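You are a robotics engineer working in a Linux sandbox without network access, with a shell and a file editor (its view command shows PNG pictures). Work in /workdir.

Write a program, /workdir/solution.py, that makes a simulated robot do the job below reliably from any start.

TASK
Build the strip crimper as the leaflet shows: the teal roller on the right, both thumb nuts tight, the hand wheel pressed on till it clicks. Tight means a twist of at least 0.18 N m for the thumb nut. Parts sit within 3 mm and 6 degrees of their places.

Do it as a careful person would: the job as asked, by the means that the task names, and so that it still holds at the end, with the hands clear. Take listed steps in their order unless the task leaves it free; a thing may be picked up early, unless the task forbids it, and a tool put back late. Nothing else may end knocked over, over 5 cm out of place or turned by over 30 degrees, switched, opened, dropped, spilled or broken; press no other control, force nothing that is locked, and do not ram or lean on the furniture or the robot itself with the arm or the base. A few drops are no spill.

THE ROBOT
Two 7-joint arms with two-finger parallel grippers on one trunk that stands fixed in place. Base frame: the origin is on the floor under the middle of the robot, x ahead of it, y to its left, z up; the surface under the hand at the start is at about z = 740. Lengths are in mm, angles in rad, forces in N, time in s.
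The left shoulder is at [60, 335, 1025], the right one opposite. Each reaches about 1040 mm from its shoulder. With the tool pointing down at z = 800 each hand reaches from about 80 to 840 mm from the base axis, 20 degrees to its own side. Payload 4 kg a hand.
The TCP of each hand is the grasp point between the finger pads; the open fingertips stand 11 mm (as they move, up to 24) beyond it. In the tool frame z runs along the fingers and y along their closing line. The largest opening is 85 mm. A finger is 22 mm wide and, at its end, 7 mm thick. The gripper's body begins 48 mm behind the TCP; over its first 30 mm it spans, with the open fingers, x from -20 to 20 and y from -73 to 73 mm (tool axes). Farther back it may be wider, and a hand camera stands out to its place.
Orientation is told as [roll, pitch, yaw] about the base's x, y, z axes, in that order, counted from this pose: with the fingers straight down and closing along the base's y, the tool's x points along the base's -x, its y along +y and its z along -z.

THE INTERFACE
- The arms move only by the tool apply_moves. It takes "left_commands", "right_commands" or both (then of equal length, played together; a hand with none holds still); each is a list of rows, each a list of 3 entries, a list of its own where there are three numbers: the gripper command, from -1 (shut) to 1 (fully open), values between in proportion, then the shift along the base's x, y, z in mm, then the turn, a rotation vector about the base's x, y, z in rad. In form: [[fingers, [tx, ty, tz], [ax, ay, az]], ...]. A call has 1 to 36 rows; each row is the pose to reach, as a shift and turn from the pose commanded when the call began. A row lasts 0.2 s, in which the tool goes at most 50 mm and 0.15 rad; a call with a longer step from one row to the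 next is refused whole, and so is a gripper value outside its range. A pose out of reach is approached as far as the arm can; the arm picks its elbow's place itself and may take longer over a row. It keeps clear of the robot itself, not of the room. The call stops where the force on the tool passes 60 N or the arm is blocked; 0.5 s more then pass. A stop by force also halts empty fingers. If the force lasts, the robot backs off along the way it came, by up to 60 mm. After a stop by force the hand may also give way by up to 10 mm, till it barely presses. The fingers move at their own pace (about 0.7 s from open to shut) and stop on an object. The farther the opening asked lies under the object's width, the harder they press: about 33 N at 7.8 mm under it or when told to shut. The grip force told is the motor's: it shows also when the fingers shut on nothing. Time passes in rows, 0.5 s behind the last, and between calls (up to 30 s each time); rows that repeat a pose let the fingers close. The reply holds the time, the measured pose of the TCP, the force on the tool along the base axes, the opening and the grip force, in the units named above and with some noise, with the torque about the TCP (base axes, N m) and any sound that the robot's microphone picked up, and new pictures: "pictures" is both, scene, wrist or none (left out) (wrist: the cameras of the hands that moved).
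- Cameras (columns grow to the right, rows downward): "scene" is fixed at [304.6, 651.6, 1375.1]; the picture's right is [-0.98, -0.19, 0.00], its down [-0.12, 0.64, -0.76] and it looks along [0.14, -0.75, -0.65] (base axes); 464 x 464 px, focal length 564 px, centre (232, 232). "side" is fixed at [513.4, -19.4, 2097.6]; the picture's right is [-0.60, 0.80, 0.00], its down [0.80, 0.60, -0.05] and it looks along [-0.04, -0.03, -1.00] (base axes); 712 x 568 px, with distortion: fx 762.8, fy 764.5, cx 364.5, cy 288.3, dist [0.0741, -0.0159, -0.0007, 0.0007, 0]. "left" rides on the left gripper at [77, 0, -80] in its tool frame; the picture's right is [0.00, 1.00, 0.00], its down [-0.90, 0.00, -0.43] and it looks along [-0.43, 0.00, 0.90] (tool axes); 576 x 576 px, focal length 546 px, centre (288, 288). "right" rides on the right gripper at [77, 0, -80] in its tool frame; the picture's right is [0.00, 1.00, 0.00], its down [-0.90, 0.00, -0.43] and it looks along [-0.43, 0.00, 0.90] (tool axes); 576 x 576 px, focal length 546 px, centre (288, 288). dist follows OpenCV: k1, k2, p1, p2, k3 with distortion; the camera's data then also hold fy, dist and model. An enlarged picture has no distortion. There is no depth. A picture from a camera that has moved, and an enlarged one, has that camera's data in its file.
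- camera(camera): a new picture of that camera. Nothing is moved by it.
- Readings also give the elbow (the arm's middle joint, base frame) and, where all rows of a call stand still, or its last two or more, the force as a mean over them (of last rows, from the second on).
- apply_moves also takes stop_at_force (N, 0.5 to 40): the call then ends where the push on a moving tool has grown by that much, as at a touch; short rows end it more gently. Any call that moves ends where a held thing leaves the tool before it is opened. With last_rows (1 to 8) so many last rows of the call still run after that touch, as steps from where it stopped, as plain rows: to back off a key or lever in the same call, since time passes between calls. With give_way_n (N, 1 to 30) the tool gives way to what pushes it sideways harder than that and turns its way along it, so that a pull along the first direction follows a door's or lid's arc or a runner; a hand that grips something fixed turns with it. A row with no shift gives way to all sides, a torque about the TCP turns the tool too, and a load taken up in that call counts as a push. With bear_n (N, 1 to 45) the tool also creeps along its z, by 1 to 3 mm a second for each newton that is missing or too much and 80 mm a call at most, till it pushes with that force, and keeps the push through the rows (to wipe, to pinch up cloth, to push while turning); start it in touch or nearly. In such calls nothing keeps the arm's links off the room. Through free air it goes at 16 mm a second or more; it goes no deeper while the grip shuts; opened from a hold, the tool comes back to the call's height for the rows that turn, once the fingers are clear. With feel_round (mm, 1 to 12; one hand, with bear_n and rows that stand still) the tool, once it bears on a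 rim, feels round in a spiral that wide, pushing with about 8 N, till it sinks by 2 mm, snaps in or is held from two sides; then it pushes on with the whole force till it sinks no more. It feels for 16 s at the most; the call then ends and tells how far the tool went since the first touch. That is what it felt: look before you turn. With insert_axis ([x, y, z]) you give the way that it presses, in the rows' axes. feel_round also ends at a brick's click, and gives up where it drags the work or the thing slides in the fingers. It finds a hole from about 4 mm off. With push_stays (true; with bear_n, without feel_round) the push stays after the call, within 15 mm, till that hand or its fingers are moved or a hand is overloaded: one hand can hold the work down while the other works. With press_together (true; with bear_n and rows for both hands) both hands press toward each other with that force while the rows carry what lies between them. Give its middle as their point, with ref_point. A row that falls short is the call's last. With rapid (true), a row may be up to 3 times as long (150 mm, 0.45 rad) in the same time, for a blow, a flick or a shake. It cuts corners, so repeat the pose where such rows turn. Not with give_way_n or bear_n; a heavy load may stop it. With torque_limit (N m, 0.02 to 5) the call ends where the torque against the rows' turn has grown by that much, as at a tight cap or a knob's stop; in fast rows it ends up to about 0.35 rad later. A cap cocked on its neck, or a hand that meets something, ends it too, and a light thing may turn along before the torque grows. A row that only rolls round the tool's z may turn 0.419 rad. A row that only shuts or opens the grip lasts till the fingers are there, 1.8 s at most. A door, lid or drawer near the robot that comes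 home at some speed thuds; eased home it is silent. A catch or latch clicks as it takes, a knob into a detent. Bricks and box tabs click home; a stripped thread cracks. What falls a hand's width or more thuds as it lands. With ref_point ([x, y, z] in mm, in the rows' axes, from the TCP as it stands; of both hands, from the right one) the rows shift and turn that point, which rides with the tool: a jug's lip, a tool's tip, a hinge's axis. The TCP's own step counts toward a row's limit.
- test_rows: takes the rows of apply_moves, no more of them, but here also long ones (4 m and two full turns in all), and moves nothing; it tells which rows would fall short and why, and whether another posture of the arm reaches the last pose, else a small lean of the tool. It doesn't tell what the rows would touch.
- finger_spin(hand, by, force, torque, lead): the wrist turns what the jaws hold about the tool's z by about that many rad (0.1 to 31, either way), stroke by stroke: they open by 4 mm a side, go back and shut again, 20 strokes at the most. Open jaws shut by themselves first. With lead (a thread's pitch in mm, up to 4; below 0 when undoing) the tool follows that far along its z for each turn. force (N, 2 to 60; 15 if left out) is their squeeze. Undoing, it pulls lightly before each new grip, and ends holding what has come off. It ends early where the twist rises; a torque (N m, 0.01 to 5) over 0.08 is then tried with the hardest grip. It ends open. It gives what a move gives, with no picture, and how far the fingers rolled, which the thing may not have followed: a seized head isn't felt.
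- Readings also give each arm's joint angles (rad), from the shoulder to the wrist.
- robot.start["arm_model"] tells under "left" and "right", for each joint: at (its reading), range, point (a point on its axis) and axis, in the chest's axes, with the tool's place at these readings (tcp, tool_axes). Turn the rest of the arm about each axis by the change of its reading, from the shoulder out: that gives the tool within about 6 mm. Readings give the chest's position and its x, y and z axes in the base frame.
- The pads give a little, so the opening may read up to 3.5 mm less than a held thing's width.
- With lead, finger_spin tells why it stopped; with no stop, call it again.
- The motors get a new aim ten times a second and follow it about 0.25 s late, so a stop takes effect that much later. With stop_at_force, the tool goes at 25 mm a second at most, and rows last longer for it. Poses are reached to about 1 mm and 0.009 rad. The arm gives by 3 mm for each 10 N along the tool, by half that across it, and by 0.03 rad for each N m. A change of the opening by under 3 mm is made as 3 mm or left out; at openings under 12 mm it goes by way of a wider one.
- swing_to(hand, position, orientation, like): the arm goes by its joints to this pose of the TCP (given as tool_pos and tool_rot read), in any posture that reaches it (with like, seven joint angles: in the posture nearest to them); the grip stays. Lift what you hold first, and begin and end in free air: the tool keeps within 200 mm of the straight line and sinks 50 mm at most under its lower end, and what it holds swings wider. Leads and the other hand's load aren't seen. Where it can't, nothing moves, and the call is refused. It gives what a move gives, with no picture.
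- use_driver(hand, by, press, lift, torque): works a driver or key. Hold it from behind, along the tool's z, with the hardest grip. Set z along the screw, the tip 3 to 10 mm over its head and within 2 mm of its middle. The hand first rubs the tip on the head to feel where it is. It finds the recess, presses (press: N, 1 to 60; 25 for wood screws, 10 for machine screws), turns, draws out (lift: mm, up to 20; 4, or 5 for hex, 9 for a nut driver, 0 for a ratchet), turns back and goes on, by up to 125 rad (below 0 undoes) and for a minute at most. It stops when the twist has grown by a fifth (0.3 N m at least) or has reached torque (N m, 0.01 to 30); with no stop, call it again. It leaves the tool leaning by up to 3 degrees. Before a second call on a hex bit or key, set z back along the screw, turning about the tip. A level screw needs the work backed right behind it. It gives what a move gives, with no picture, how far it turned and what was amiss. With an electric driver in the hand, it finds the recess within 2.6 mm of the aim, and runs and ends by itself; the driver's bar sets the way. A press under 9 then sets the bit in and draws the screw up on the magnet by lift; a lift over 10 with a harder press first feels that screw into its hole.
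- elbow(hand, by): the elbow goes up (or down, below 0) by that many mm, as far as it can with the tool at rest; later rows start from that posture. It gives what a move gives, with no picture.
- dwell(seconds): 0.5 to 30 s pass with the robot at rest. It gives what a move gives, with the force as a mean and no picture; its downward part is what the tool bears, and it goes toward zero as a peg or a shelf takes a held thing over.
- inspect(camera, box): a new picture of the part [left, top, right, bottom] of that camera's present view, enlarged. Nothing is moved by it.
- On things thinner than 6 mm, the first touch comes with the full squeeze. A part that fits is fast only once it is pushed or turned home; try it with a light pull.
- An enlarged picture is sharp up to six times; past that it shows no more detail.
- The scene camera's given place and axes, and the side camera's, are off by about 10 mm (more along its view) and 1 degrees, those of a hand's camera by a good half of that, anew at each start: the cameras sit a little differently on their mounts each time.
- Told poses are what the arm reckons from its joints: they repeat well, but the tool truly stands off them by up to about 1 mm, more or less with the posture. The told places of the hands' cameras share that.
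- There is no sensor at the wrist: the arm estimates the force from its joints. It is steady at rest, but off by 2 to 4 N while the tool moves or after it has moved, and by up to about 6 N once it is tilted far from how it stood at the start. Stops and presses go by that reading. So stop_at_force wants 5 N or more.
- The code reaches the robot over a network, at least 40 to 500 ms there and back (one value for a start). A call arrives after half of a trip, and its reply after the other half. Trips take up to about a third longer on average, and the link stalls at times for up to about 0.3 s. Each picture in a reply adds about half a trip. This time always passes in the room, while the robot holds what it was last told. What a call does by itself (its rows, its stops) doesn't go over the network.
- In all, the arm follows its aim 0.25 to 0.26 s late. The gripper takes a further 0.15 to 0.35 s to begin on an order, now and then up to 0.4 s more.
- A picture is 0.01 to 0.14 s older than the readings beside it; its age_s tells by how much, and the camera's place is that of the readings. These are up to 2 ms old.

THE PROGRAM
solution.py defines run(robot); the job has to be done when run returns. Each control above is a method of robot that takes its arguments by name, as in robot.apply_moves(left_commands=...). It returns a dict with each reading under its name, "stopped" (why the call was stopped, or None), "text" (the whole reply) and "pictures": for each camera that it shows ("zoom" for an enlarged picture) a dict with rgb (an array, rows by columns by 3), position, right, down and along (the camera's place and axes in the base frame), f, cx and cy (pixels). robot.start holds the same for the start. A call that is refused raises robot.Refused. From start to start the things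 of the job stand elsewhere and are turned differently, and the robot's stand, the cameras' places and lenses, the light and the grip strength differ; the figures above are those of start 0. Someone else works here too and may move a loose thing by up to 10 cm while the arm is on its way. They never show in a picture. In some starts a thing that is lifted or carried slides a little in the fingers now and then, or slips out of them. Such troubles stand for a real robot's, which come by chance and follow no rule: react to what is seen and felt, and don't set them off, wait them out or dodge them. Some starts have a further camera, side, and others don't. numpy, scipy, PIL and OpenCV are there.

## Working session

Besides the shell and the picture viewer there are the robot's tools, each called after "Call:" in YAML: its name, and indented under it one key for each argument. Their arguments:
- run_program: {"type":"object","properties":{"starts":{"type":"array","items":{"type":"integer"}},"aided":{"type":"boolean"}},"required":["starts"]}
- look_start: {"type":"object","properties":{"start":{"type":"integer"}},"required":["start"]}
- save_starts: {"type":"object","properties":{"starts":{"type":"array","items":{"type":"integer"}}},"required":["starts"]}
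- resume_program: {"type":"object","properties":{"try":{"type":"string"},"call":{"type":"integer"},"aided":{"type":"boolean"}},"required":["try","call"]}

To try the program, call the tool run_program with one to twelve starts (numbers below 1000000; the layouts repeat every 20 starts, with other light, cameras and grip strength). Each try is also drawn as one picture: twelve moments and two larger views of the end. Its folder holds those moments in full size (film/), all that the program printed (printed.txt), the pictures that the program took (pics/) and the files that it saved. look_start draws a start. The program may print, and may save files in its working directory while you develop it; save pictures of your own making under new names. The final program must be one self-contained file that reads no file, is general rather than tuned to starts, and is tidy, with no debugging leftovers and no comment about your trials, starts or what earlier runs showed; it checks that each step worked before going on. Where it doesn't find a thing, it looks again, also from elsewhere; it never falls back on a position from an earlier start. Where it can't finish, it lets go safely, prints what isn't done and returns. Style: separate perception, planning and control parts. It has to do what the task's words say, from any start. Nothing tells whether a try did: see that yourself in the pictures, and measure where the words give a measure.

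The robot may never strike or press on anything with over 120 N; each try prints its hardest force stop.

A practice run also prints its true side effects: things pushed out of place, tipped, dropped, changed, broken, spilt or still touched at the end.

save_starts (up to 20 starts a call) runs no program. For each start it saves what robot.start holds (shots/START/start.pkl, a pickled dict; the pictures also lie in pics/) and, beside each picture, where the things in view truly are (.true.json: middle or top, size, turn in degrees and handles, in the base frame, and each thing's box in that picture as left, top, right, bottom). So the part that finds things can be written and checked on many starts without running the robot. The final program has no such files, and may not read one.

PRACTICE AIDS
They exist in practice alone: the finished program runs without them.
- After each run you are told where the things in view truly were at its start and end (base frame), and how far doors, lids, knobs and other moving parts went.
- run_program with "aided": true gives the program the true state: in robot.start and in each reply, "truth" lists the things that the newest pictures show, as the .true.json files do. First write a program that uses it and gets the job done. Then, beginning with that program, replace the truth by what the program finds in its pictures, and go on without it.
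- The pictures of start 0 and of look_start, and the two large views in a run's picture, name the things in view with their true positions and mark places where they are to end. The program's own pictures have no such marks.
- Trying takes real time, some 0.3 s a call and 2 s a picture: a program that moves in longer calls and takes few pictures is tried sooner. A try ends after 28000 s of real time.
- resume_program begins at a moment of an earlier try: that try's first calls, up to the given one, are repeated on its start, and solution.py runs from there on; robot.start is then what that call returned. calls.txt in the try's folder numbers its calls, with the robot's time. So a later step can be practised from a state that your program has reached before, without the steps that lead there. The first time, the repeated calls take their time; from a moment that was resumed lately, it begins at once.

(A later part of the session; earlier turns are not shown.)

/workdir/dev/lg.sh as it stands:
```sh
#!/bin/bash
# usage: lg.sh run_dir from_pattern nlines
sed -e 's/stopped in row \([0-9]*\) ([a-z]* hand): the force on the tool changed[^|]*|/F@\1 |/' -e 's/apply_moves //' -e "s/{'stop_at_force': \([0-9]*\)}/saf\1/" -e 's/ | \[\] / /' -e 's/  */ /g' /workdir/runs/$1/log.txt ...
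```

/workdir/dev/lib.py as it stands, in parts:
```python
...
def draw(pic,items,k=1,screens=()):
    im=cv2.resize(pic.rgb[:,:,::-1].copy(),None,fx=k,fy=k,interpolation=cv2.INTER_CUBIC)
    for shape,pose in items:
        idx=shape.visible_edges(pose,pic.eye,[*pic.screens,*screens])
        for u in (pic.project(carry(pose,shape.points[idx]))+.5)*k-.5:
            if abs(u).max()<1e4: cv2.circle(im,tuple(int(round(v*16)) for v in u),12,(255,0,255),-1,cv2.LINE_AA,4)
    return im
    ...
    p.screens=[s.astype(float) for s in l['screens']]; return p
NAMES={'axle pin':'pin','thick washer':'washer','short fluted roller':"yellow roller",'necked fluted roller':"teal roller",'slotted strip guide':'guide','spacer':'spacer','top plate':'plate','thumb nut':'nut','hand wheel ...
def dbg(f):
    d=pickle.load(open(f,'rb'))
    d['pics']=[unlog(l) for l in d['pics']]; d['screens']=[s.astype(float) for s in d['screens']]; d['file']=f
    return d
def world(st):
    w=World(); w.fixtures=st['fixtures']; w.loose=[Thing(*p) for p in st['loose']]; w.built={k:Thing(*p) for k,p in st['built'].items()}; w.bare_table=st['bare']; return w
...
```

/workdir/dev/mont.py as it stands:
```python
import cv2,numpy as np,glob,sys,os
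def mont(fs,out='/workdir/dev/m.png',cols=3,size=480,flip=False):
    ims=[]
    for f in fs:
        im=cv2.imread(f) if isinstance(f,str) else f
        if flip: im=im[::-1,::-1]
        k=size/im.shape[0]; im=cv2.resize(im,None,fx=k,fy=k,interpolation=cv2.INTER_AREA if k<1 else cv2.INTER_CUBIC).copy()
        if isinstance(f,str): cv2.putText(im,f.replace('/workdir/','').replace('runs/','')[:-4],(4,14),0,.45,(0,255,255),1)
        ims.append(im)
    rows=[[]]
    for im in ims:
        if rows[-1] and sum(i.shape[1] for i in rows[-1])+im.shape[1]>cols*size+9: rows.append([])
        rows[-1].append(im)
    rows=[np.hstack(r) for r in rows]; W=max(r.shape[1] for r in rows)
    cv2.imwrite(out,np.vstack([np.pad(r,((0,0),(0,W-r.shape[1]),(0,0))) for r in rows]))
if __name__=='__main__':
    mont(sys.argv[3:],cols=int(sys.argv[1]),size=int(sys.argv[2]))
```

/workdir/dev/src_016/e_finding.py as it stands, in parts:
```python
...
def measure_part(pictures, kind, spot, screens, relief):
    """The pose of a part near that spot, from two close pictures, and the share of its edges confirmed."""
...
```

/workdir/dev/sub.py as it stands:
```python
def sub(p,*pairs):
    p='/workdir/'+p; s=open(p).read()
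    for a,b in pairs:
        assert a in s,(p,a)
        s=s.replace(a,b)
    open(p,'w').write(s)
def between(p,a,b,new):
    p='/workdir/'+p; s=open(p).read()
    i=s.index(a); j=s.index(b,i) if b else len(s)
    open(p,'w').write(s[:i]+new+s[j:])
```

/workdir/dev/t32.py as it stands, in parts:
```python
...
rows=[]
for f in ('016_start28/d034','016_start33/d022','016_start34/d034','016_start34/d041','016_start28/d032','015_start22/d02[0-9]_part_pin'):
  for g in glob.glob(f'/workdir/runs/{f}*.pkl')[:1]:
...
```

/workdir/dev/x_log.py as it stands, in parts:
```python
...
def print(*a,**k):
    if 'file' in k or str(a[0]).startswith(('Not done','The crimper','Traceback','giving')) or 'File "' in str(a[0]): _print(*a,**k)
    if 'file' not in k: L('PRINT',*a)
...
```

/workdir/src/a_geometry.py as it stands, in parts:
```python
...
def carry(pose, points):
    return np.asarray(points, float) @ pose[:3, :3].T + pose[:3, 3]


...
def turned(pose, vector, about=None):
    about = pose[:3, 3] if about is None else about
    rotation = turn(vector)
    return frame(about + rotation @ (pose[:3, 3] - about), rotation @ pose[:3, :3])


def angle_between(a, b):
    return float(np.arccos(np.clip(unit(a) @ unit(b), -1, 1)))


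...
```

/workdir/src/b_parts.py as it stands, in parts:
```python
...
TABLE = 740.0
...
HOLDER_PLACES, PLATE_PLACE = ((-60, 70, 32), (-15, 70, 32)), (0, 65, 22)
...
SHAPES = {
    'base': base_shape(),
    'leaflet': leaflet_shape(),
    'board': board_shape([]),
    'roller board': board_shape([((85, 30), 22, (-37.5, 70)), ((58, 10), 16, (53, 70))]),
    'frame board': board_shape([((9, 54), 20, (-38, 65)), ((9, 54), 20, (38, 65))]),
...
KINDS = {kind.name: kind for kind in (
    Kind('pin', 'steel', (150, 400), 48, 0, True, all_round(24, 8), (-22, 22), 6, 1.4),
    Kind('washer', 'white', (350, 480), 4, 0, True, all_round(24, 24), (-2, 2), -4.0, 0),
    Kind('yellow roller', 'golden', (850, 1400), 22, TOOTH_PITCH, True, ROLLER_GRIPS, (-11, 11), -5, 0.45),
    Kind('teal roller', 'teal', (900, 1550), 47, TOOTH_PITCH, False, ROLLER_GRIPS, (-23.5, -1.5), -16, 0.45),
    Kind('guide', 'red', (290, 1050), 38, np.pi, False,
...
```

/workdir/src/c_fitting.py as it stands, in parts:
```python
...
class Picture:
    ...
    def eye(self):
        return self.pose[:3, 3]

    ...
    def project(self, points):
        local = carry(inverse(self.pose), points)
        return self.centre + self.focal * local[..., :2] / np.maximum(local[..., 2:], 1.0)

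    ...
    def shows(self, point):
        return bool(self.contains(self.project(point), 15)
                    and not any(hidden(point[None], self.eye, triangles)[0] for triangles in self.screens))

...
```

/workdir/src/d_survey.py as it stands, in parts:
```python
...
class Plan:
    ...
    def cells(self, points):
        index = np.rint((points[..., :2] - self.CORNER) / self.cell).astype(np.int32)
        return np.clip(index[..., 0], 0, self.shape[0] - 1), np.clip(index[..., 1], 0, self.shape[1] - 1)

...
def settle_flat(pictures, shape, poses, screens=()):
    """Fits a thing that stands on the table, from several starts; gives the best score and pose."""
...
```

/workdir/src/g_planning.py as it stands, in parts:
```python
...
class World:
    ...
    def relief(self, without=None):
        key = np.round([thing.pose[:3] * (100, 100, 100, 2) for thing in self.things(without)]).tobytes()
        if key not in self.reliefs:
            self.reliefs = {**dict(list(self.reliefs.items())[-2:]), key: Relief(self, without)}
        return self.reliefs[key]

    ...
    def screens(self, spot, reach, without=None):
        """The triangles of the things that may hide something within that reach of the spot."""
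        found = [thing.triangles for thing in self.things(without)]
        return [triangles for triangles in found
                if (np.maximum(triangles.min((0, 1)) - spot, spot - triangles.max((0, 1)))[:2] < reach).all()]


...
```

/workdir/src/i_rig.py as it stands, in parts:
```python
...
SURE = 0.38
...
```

View /workdir/dev/m.png

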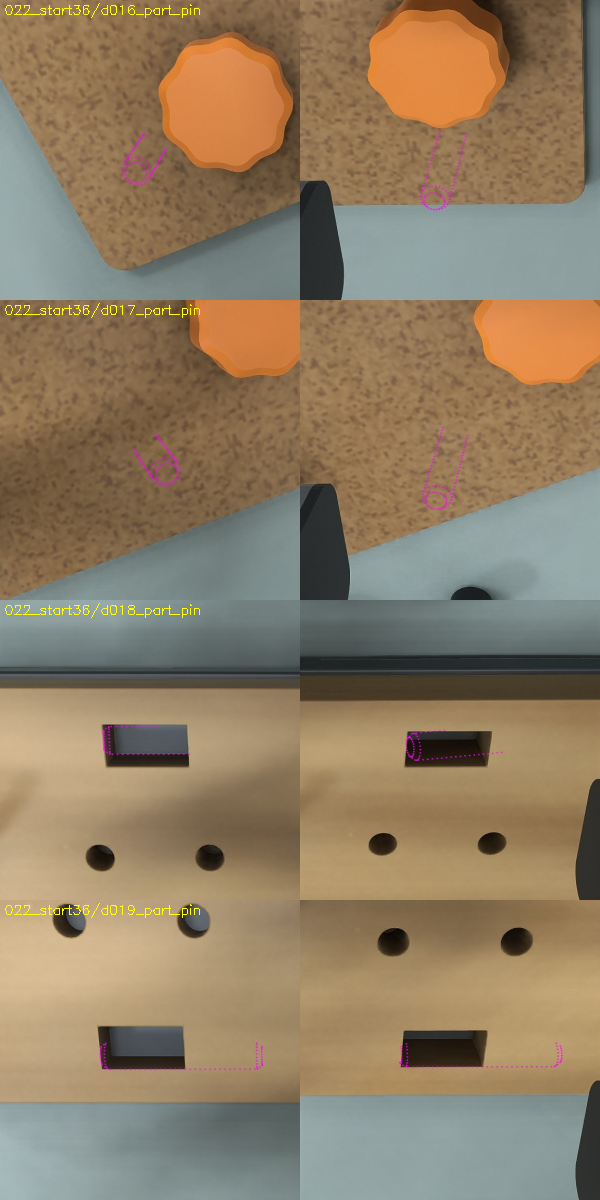

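```bash
cd /workdir; cat > dev/e2.py <<'EOF'
from sub import *
between('src/d_survey.py','        ways = [pose, turned(pose, np.pi * Z)]','    (_, frames), (rollers','''        ways = [pose, turned(pose, np.pi * Z)]
        under_plate = [(1.0, way) for way in ways if blue[plan.cells(carry(way, PLATE_PLACE))] > 0.3]
        boards.append([settle_flat(pictures, SHAPES['roller board'], ways),
                       under_plate[0] if under_plate else settle_flat(pictures, SHAPES['frame board'], ways)])
''')
EOF
cd dev; python e2.py; cd ..; bash dev/lg.sh 022_start22 "===== left spacer" 130 200 | grep -v "elbow\|flat\|fixtures\|SURVEY" | head -90
```

```text
[373 702s] ===== left spacer rss 324
[373 702s] pick right spacer [ 443. -365. 762.] cost 3.9 open 29 yaw,tilt (3.14, array([ 0., -0., 0.]))
[382 720s] d082 confirm spacer 0.58 [ 0.5 0.2 -0. -0. 0.1 0. ] ERR [-1. 0.6 1. ] truetilt 0
[384 724s] d083 confirm spacer 0.39 [ 0. -0. -0.1 -0.1 -0. 0.3] ERR [-1. 0.6 0.9] truetilt 0
[386 729s] take True 16.0 16.0
[388 732s] d084 held spacer 0.34 [ 0.1 0.1 22.3] d [ 0.1 0.1 0.5 -0. -0.2 -0. ] ERR [-0.9 0.1 0.2] truetilt 0 
[388 732s] target (array([414., -72., 780.]), np.float64(0.2))
[392 738s] d085 held spacer 0.23 [-6.7 -0.4 26.2] d [-6.7 -0.5 3.9 -0.2 25.8 0.3] ERR [-0. -7.1 -6.8] truetilt 0 SLID
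[392 738s] d086 held spacer 0.23 [-1.5 1. 18.9] d [-1.5 0.9 -3.4 -0.6 43.6 1. ] ERR [ 0.8 -1.8 0.5] truetilt 0 SLID
[393 738s] d087 base 0.56 [ 434.1 -127. 763.2] d [-0.5 -0.8 0.1 -0.2 -0.1 -0. ]
[394 742s] feel True off home [-0.8 0.7 51.7 -0.1 0.3 0.1]
[396 743s] d088 held spacer 0.20 [-1.5 0.1 18.4] d [-1.5 0. -3.9 -0. 28.7 0.1] ERR [-0.2 -1.8 0.8] truetilt 0 SLID
[396 743s] d089 held spacer 0.35 [-0.3 -0.8 18. ] d [-0.4 -0.9 -4.3 -0.2 43. 0.3] ERR [-1.1 -0.8 1.2] truetilt 0 SLID
[397 743s] d090 base 0.59 [ 434.2 -127.3 763.2] d [ 0.1 -0.2 -0.1 -0.1 -0. -0. ]
[399 751s] saf6 | F@7 F [-0.2, -1.0, 2.1] T [0.24, 0.09, 0.12] P [413.5, -63.4, 834.4] w 16.0
[399 751s] feel False off home [ 0.5 -1.6 45.1 -0. -0.3 -0.2]
[400 756s] {'bear_n': 10, 'feel_round': 2.5, 'insert_axis': [0, 0, -1]} | stopped in row 3 (right hand): it sank and bears again, or is held from two sides; the commanded pose is now the measured one 
[401 758s] saf6 | F@6 F [-2.0, 1.1, 2.4] T [0.2, -0.08, 0.3] P [419.5, -76.2, 815.5] w 16.0
[403 763s] feel True off home [-0.2 0.4 52. -0.2 -0.1 0.2]
[405 764s] d091 held spacer 0.39 [-0.4 -0.8 17.9] d [-0. 0. -0.1 0. -0. -0. ] ERR [-0.9 0.6 1.5] truetilt 43 
[406 764s] d092 base 0.47 [ 434.4 -126.6 764.2] d [ 0.2 0.6 1. -0.1 0.1 0.1]
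[406 764s] PRINT left spacer: the base is no longer where it was
[408 768s] ===== left spacer rss 324
[440 812s] target (array([413., -72., 779.]), np.float64(0.1))
[445 824s] d094 held spacer 0.38 [-0.3 -0.8 17.9] d [ 0. -0.1 0. -0. -0.1 0. ] ERR [-0.6 -1. 1.4] truetilt 43 
[446 824s] d095 base 0.57 [ 436. -127.5 764.1] d [ 2.1 -0.9 1. -0.1 -0.1 0. ]
[447 827s] feel True off home [ 0.5 -1.1 52. -0.1 -0. -0. ]
[449 828s] d096 held spacer 0.47 [-0.3 -0.8 17.9] d [ 0. -0. -0. 0. -0. -0.] ERR [-0.3 -1.3 1.4] truetilt 43 
[450 828s] d097 base 0.61 [ 435.8 -127.5 764.2] d [-0.1 -0. 0.1 -0. -0. 0. ]
[452 834s] saf6 | F@7 F [3.0, -0.3, 1.7] T [-0.01, 0.16, -0.21] P [404.9, -67.9, 835.1] w 16.0
[452 834s] feel False off home [ 1. 0.6 44.7 0.3 -0.4 0.3]
[453 839s] {'bear_n': 10, 'feel_round': 2.5, 'insert_axis': [0, 0, -1]} | stopped in row 3 (right hand): it sank and bears again, or is held from two sides; the commanded pose is now the measured one 
[454 840s] saf6 | F@5 F [0.7, 0.7, 1.2] T [-0.05, 0.08, -0.31] P [417.6, -69.5, 820.4] w 16.0
[456 845s] feel True off home [-1.1 0.7 51.8 0.4 0.1 0.2]
[458 846s] d098 held spacer 0.45 [-0.4 -0.8 17.8] d [-0.1 -0. -0.1 0. 0. -0. ] ERR [-0.9 -0.9 1.1] truetilt 42 
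[459 846s] d099 base 0.60 [ 435.9 -127.5 764.2] d [ 0.1 -0. 0. 0. 0. -0. ]
[461 852s] saf6 | F@10 F [2.4, 0.8, 1.5] T [-0.04, 0.08, -0.3] P [406.0, -69.5, 833.5] w 16.0
[461 852s] feel False off home [ 2.1 -1.4 43.3 -0.3 -0.4 -0.1]
[462 859s] {'bear_n': 10, 'feel_round': 2.5, 'insert_axis': [0, 0, -1]} | stopped in row 3 (right hand): it sank and bears again, or is held from two sides; the commanded pose is now the measured one 
[463 861s] saf6 | F@5 F [-0.5, 1.5, 1.1] T [-0.03, 0.16, -0.16] P [419.9, -72.4, 793.8] w 16.0
[467 867s] d100 built spacer 0.12 d [-0.1 -0.1 4.3 0.4 -0.4 -0.1] ERR [-16.2 3.6 2.8] truetilt 43
[475 876s] d101 base 0.62 [ 434.6 -127.2 762.8] d [-1.3 0.3 -1.4 0. 0.1 0. ]
[475 876s] d102 built spacer 0.10 d [-0. -0.1 7. 0.4 -0. -0.1] ERR [-17.4 3.8 4.2] truetilt 43
[479 881s] d103 part spacer 0.59 [430.6 -77.4 778.6] tilt 42.9 ERR [-0.4 -0.4 -0.4] truetilt 43
[479 881s] PRINT left spacer: the left spacer is not on its seat
[481 886s] ===== left spacer rss 324
[508 920s] pick right spacer [ 376. -507. 754.] cost 4.6 open 29 yaw,tilt (2.62, array([ 0., -0., 0.]))
[515 938s] d105 confirm spacer 0.60 [ 0.1 -0.1 -0. -0. 0.1 0.1] ERR [-1.6 0.8 0.5] truetilt 0
[517 942s] d106 confirm spacer 0.52 [ 0. 0. -0.1 -0. 0. 0.4] ERR [-1.6 0.8 0.4] truetilt 0
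[519 948s] take True 16.0 16.0
[521 951s] d107 held spacer 0.40 [-0.1 0.1 22.5] d [ 0.2 0.1 0.5 0. -0.2 -0. ] ERR [-0.9 1.2 -0.2] truetilt 0 
[521 951s] target None
[521 951s] SET_DOWN
[521 951s] target (array([ 448., -450., 761.]), np.float64(0.0))
[523 954s] d108 held spacer 0.40 [-0.2 0.1 22.6] d [-0.1 0. 0.1 0. -0. -0. ] ERR [-1.7 0. 0.1] truetilt 1 
[525 963s] saf5 | F@12 F [-0.8, 1.3, 0.5] T [-0.12, 0.15, 0.0] P [448.0, -450.3, 784.0] w 16.0
[532 973s] d109 part spacer 0.57 [ 447.6 -449.4 761.9] tilt 0.4 ERR [-1.4 0.6 0.9] truetilt 0
[532 973s] pick right spacer [ 448. -449. 762.] cost 3.0 open 29 yaw,tilt (2.88, array([ 0., -0., 0.]))
[535 983s] d110 confirm spacer 0.57 [ 0. -0.1 -0. -0.1 0.1 -1.4] ERR [-1.4 0.5 0.7] truetilt 0
[537 986s] d111 confirm spacer 0.49 [ 0.1 0. -0.1 -0. -0. 0.7] ERR [-1.3 0.5 0.6] truetilt 0
[539 993s] take True 15.6 16.0
[541 996s] d112 held spacer 0.39 [ 0.6 0.1 22.2] d [ 0.1 0.1 0.5 -0.1 -0.3 0. ] ERR [-1.9 0.6 -0.3] truetilt 0 
[541 996s] target None
[541 996s] SET_DOWN
[541 996s] target (array([ 448., -450., 761.]), np.float64(0.0))
[543 998s] d113 held spacer 0.37 [ 0.5 0.1 22.4] d [-0.1 0. 0.1 -0.1 -0.1 0. ] ERR [-0.9 0.1 -0.3] truetilt 0 
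[545 1007s] saf5 | F@12 F [-2.4, 0.2, 2.2] T [0.1, -0.25, 0.04] P [448.2, -449.5, 783.7] w 15.6
[553 1018s] d114 part spacer 0.70 [ 447.9 -448.9 762.1] tilt 0.4 ERR [-2.1 0.1 1.1] truetilt 0
[553 1018s] pick right spacer [ 448. -449. 762.] cost 3.0 open 29 yaw,tilt (2.88, array([ 0., -0., 0.]))
[556 1027s] d115 confirm spacer 0.57 [ 0.2 0.1 -0. -0.1 0.1 -0.6] ERR [-1.9 0.2 0.8] truetilt 0
[558 1031s] d116 confirm spacer 0.38 [ 0.1 0.1 -0. 0.1 -0.1 -0. ] ERR [-1.8 0.3 0.7] truetilt 0
[560 1037s] take True 16.0 16.0
[562 1040s] d117 held spacer 0.39 [ 0.3 0.1 22.5] d [ 0. 0.1 0.4 -0. -0.3 0. ] ERR [-1.6 0.5 -0.3] truetilt 0 
[562 1040s] target None
[562 1040s] SET_DOWN
[562 1040s] target (array([ 448., -450., 761.]), np.float64(0.0))
[564 1042s] d118 held spacer 0.37 [ 0.2 0.1 22.6] d [-0.1 0. 0.1 -0. -0. 0. ] ERR [-1.7 0.6 -0.6] truetilt 1 
[566 1052s] saf5 | F@13 F [-1.3, 0.0, 1.5] T [0.15, -0.09, -0.05] P [447.8, -450.8, 783.8] w 16.0
[573 1062s] d119 part spacer 0.74 [ 447.8 -450. 761.8] tilt 0.4 ERR [-1.2 -0. 0.8] truetilt 0
[573 1062s] pick right spacer [ 448. -450. 762.] cost 3.0 open 29 yaw,tilt (2.88, array([ 0., -0., 0.]))
[576 1070s] d120 confirm spacer 0.56 [ 0.2 -0. -0. -0.1 0.1 0.7] ERR [-1. -0.1 0.6] truetilt 0
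[578 1074s] d121 confirm spacer 0.51 [-0. 0. -0. -0.1 0.1 0.7] ERR [-1. -0.1 0.5] truetilt 0
[580 1080s] take True 16.0 16.0
[582 1083s] d122 held spacer 0.40 [ 0.3 0.1 22.4] d [-0.1 0.1 0.4 -0. -0.3 0. ] ERR [-1.2 0.5 -0.4] truetilt 0 
[582 1083s] target None
[582 1083s] SET_DOWN
[582 1083s] target (array([ 448., -450., 761.]), np.float64(0.0))
[584 1085s] d123 held spacer 0.37 [ 0.2 0.1 22.6] d [-0.1 -0. 0.1 0. -0.1 0. ] ERR [-1.2 0.8 -0.6] truetilt 1 
[586 1094s] saf5 | F@12 F [-0.6, 0.6, 2.2] T [0.0, 0.23, -0.04] P [448.0, -450.5, 784.0] w 16.0
[593 1104s] d124 part spacer 0.75 [ 447.8 -449.6 761.6] tilt 0.4 ERR [-2.2 0.4 0.6] truetilt 0
```

```bash
cd /workdir; python dev/mont.py 4 380 runs/022_start22/d0{84,85,89,91}_held*.jpg; grep -h "held spacer" runs/01[56]_*/log.txt runs/022_*/log.txt | awk '{print $6}' | sort -n | awk '{a[NR]=$1} END{for(i=1;i<=NR;i+=int(NR/15))printf a[i]" "; print NR}'; for k in pin washer "yellow roller" "teal roller" guide plate nut wheel; do echo -n "$k: "; grep -h "held $k" runs/01[56]_*/log.txt runs/022_*/log.txt | sed "s/.*held $k //" | awk '{print $1}' | sort -n | awk '{a[NR]=$1} END{print a[1],a[2],a[3],a[int(NR/10)],a[int(NR/2)],NR}'; done; grep -H SLID runs/01[56]_*/log.txt runs/022_*/log.txt | grep -v 022_start22| cut -c6-200 | head -40
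```

```text
0.20 0.37 0.39 0.40 0.41 0.42 0.44 0.45 0.46 0.47 0.49 0.50 0.53 0.57 0.62 0.76 183
pin: 0.52 0.54 0.55 0.61 0.69 122
washer: 0.58 0.61 0.62 0.65 0.71 105
yellow roller: 0.69 0.69 0.71 0.71 0.77 45
teal roller: 0.61 0.63 0.63 0.65 0.71 48
guide: 0.53 0.54 0.55 0.57 0.62 108
plate: 0.72 0.72 0.75 0.77 0.80 42
nut: 0.56 0.58 0.58 0.60 0.73 75
wheel: 0.66 0.67 0.70 0.70 0.76 30
015_start20/log.txt:[218 537s] d051 held yellow roller 0.74 [ 0.3  0.  15.9] d [ 0.3 -0.1 -2.1  0.2 -0.6  0.3] ERR [-0.5 -0.2 -0.3] truetilt 0 SLID
015_start21/log.txt:[788 1571s] d133 held spacer 0.47 [-3.5 -0.1 23.5] d [-3.4 -0.1  1.5  0.1  0.7 -0.1] ERR [ 3.2  2.6 -2.6] truetilt 0 SLID
015_start27/log.txt:[511 1217s] d123 held nut 0.76 [ 0.7  0.1 23.8] d [-1.7  0.1  3.1 -0.3 -2.1  1.9] ERR [ 1.8  0.6 -0.9] truetilt 37 SLID
015_start30/log.txt:[315 798s] d075 held guide 0.55 [-3.  -0.1 30.2] d [-3.1 -0.3  5.3 -0.3 24.5  0.6] ERR [ 2.9 -0.2 -1.9] truetilt 2 SLID
015_start30/log.txt:[320 806s] d077 held guide 0.69 [-0.3  0.2 28.8] d [  2.6   0.3  -1.4   0.  -22.8  -0.3] ERR [ 0.9 -0.7 -0.5] truetilt 23 SLID
015_start30/log.txt:[578 1841s] d139 held wheel 0.79 [-0.4 -0.1 22.6] d [ 0.   0.1  2.6 -0.2  0.2 -0. ] ERR [-0.9 -0.4 -0.1] truetilt 0 SLID
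015_start31/log.txt:[329 752s] d072 held guide 0.68 [-1.4  0.2 29.2] d [-0.7  0.   2.8 -0.5  1.1 -1. ] ERR [-0.4 -1.2 -1.4] truetilt 1 SLID
016_start21/log.txt:[306 523s] d046 held pin 0.64 [-0.8  0.  35.9] d [-0.7  0.   4.9  0.   0.8  0. ] ERR [-1.3 -0.9 -2.6] truetilt 1 SLID
016_start21/log.txt:[1492 2361s] d212 held spacer 0.61 [-4.2 -0.1 23.5] d [-5.8 -0.1  1.5  0.7 -0.9 -0. ] ERR [ 3.1 -2.4 -2.1] truetilt 1 SLID
016_start21/log.txt:[1521 2406s] d220 held plate 0.80 [-2.2 -0.1 21.2] d [-1.8 -0.1  0.7  0.1 -0.1  0.1] ERR [ 0.1  3.9 -2.9] truetilt 0 SLID
016_start26/log.txt:[666 1323s] d122 held plate 0.83 [-0.3  0.  24.2] d [-0.   0.   3.6  0.1 -1.4 -0.1] ERR [-0.1 -1.2 -0.4] truetilt 1 SLID
```

View /workdir/dev/m.png

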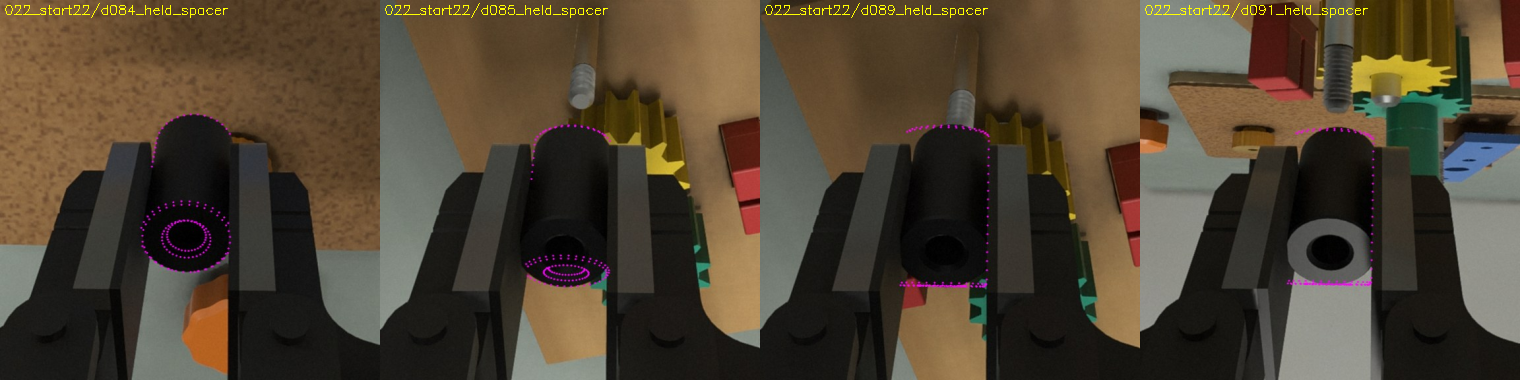

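```bash
cd /workdir/dev; cat > t33.py <<'EOF'
from lib import *
import time
from multiprocessing import Pool
def one(f):
    d=dbg(f); k=KINDS[d['kind']]; w=world(d['world']); t=d['truth']; c=np.array(t['centre'],float)
    w.loose=[p for p in w.loose if np.linalg.norm(p.place-c)>4]
    t0=time.process_time(); share,pose=measure_part(d['pics'],k,d['start'],w.screens(d['start'],15),w.relief()); dt=time.process_time()-t0
    tilt=np.degrees(angle_between(pose[:3,2],Z)); tt=t.get('tilt') or 0
    if k.reversible: tilt,tt=min(tilt,180-tilt),min(tt,180-tt)
    e=pose[:3,3]-c; e-=(0,0,0)
    ok=np.linalg.norm(e)<4 and abs(tilt-tt)<8
    return f,k.name,share,e,tilt,tt,ok,dt,pose,c
if __name__=='__main__':
    F=sorted(glob.glob('/workdir/runs/022_*/d*_data_%s*.pkl'%(sys.argv[1] if len(sys.argv)>1 else '')))
    with Pool(2) as p: R=p.map(one,F)
    pickle.dump(R,open('r33.pkl','wb')); ims=[]
    for f,n,s,e,a,b,ok,dt,pose,c in R:
        if not ok or s<0.5: print(f[18:30],n,'%.2f'%s,e.round(1),'tilt %.0f/%.0f'%(a,b),'z %.0f'%c[2],'OK' if ok else 'BAD','%.0fs'%dt)
        if not ok or s<SURE:
            d=dbg(f); im=np.hstack([cv2.resize(draw(p,[(KINDS[n].shape,pose)]),(250,250),interpolation=cv2.INTER_AREA) for p in d['pics']]); cv2.putText(im,f[18:30],(3,14),0,.5,(0,255,255)); ims.append(im)
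    print(len(R),'good',sum(r[6] and r[2]>SURE for r in R),'time %.1f'%np.mean([r[7] for r in R]))
    if ims:
        ims=ims[:18]; ims+=[0*ims[0]]*(-len(ims)%3); cv2.imwrite('m.png',np.vstack([np.hstack(ims[i:i+3]) for i in range(0,len(ims),3)]))
EOF
time python t33.py
```

```text
start21/d021 pin 0.43 [ 0.5 -1.8  1. ] tilt 85/90 z 752 OK 3s
start21/d022 pin 0.44 [ 1.1 -1.3  1. ] tilt 85/90 z 752 OK 2s
start24/d028 pin 0.48 [ 1.9  1.  -3.9] tilt 89/90 z 768 BAD 1s
start27/d023 pin 0.00 [2.5 0.8 3.4] tilt 0/90 z 744 BAD 1s
start29/d044 teal roller 0.63 [ 11.9 -20.7   9.6] tilt 67/113 z 764 BAD 5s
start30/d027 pin 0.31 [-5.3  3.6 35.2] tilt 68/90 z 744 BAD 1s
start30/d028 pin 0.22 [10.7 12.7 14.9] tilt 61/90 z 744 BAD 1s
start31/d027 pin 0.16 [ 1.5 -4.2  1.6] tilt 84/90 z 744 BAD 2s
start31/d028 pin 0.17 [-0.8 -4.1  5.4] tilt 90/90 z 744 BAD 2s
81 good 74 time 1.0
real	0m43.340s
user	1m16.354s
sys	0m4.139s
```

View /workdir/dev/m.png

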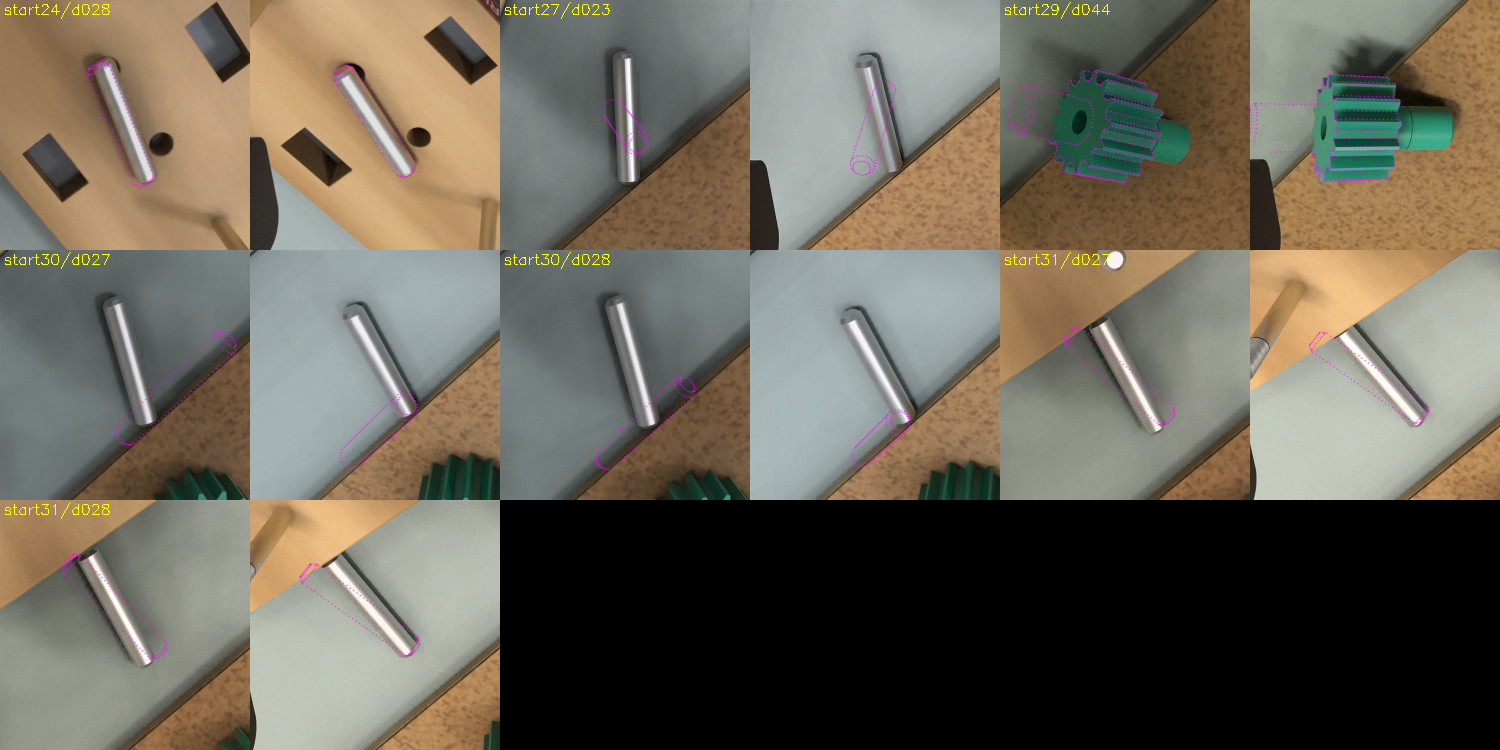

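```bash
cd /workdir/dev; cat > t34.py <<'EOF'
from lib import *
def glint(p):
    n=2*int(4.5*p.focal/(p.eye[2]-TABLE))+1
    pale=np.log(cv2.GaussianBlur(p.rgb.min(2).astype(np.float32),(0,0),0.8)+10)
    return cv2.morphologyEx(pale,cv2.MORPH_TOPHAT,np.ones((n,n),np.uint8))
rows=[]
for run,k in (('022_start31',-1),('022_start21',-2),('022_start30',-1),('016_start33',4),('016_start28',4)):
    f=sorted(glob.glob(f'/workdir/runs/{run}/s[0-9]*.pkl'))[k]; d=dbg(f)
    tf=f.replace('/s','/t').replace('runs/t','runs/s') 
    tf=os.path.join(os.path.dirname(f),'t'+os.path.basename(f)[1:])
    C=[t['centre'] for t in pickle.load(open(tf,'rb'))['truth'] if t['name']=='axle pin'] if os.path.exists(tf) else [{'016_start33':(722,309,744),'016_start28':(601,164,744)}[run]]
    for c in C:
        r=[]
        for p in d['pics']:
            if p.shows(np.array(c,float)) and len(r)<10:
                u=p.project(np.array(c,float)); g=glint(p)
                r+=[cv2.resize(cv2.getRectSubPix(np.ascontiguousarray(p.rgb[:,:,::-1]),(110,110),tuple(u)),(140,140)),cv2.cvtColor(cv2.resize(cv2.getRectSubPix(np.clip(g*400,0,255).astype(np.uint8),(110,110),tuple(u)),(140,140)),cv2.COLOR_GRAY2BGR)]
        if r: rows.append(np.hstack(r+[0*r[0]]*(10-len(r))))
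cv2.imwrite('m.png',np.vstack(rows))
EOF
python t34.py
```

```text
Traceback (most recent call last):
  File "/workdir/dev/t34.py", line 11, in <module>
    C=[t['centre'] for t in pickle.load(open(tf,'rb'))['truth'] if t['name']=='axle pin'] if os.path.exists(tf) else [{'016_start33':(722,309,744),'016_start28':(601,164,744)}[run]]
                                                                                                                      ~~~~~~~~~~~~~~~~~~~~~~~~~~~~~~~~~~~~~~~~~~~~~~~~~~~~~~~~~^^^^^
KeyError: '022_start21'
```

View /workdir/dev/m.png

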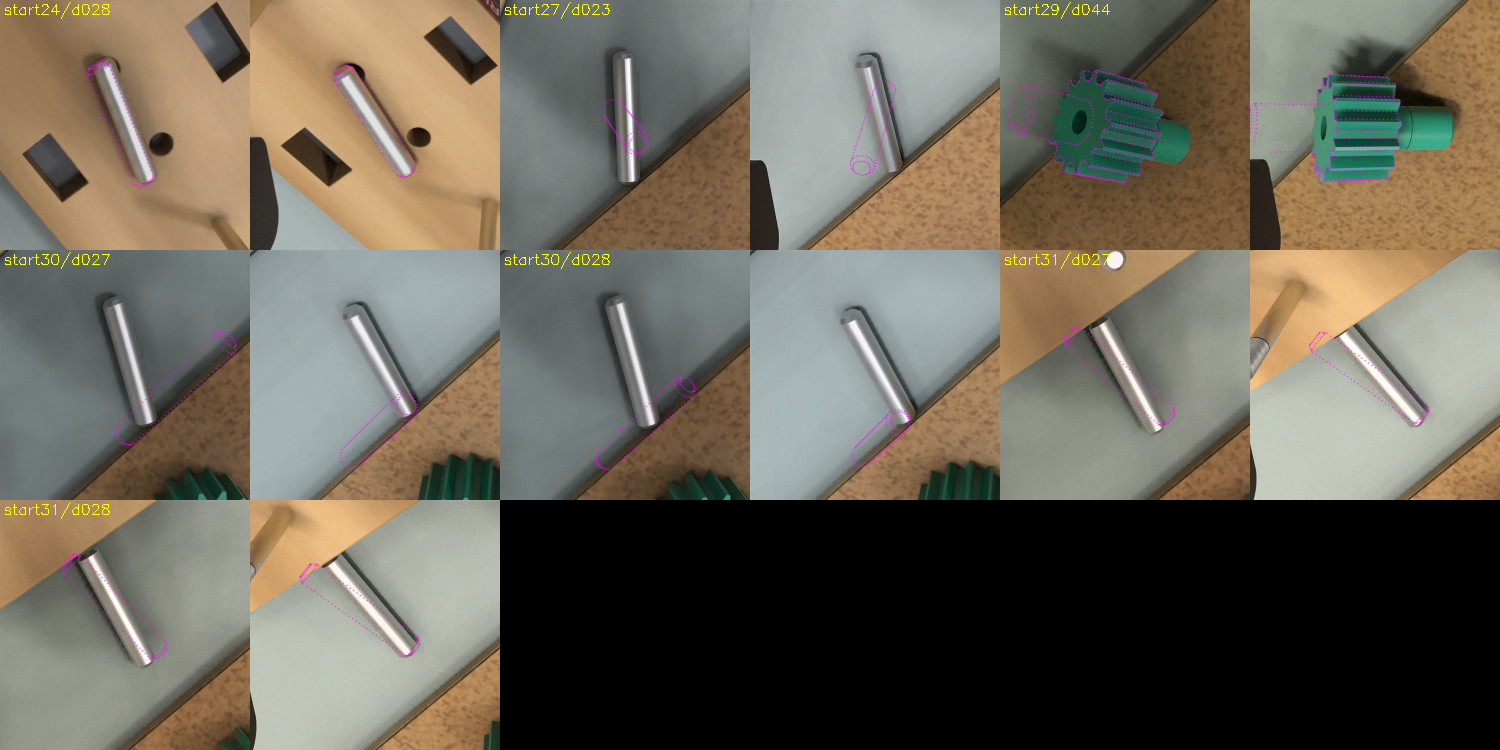

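```bash
cd /workdir/dev; ls ../runs/022_*/t0*.pkl | tr '\n' ' '; sed -i "s/('022_start21',-2),/('022_start21',-1),('022_start24',-1),/" t34.py; python t34.py
```

```text
../runs/022_start21/t050.pkl ../runs/022_start24/t050.pkl ../runs/022_start24/t086.pkl ../runs/022_start27/t047.pkl ../runs/022_start27/t078.pkl ../runs/022_start29/t046.pkl ../runs/022_start29/t087.pkl ../runs/022_start30/t047.pkl ../runs/022_start30/t080.pkl ../runs/022_start31/t045.pkl ../runs/022_start31/t081.pkl 
```

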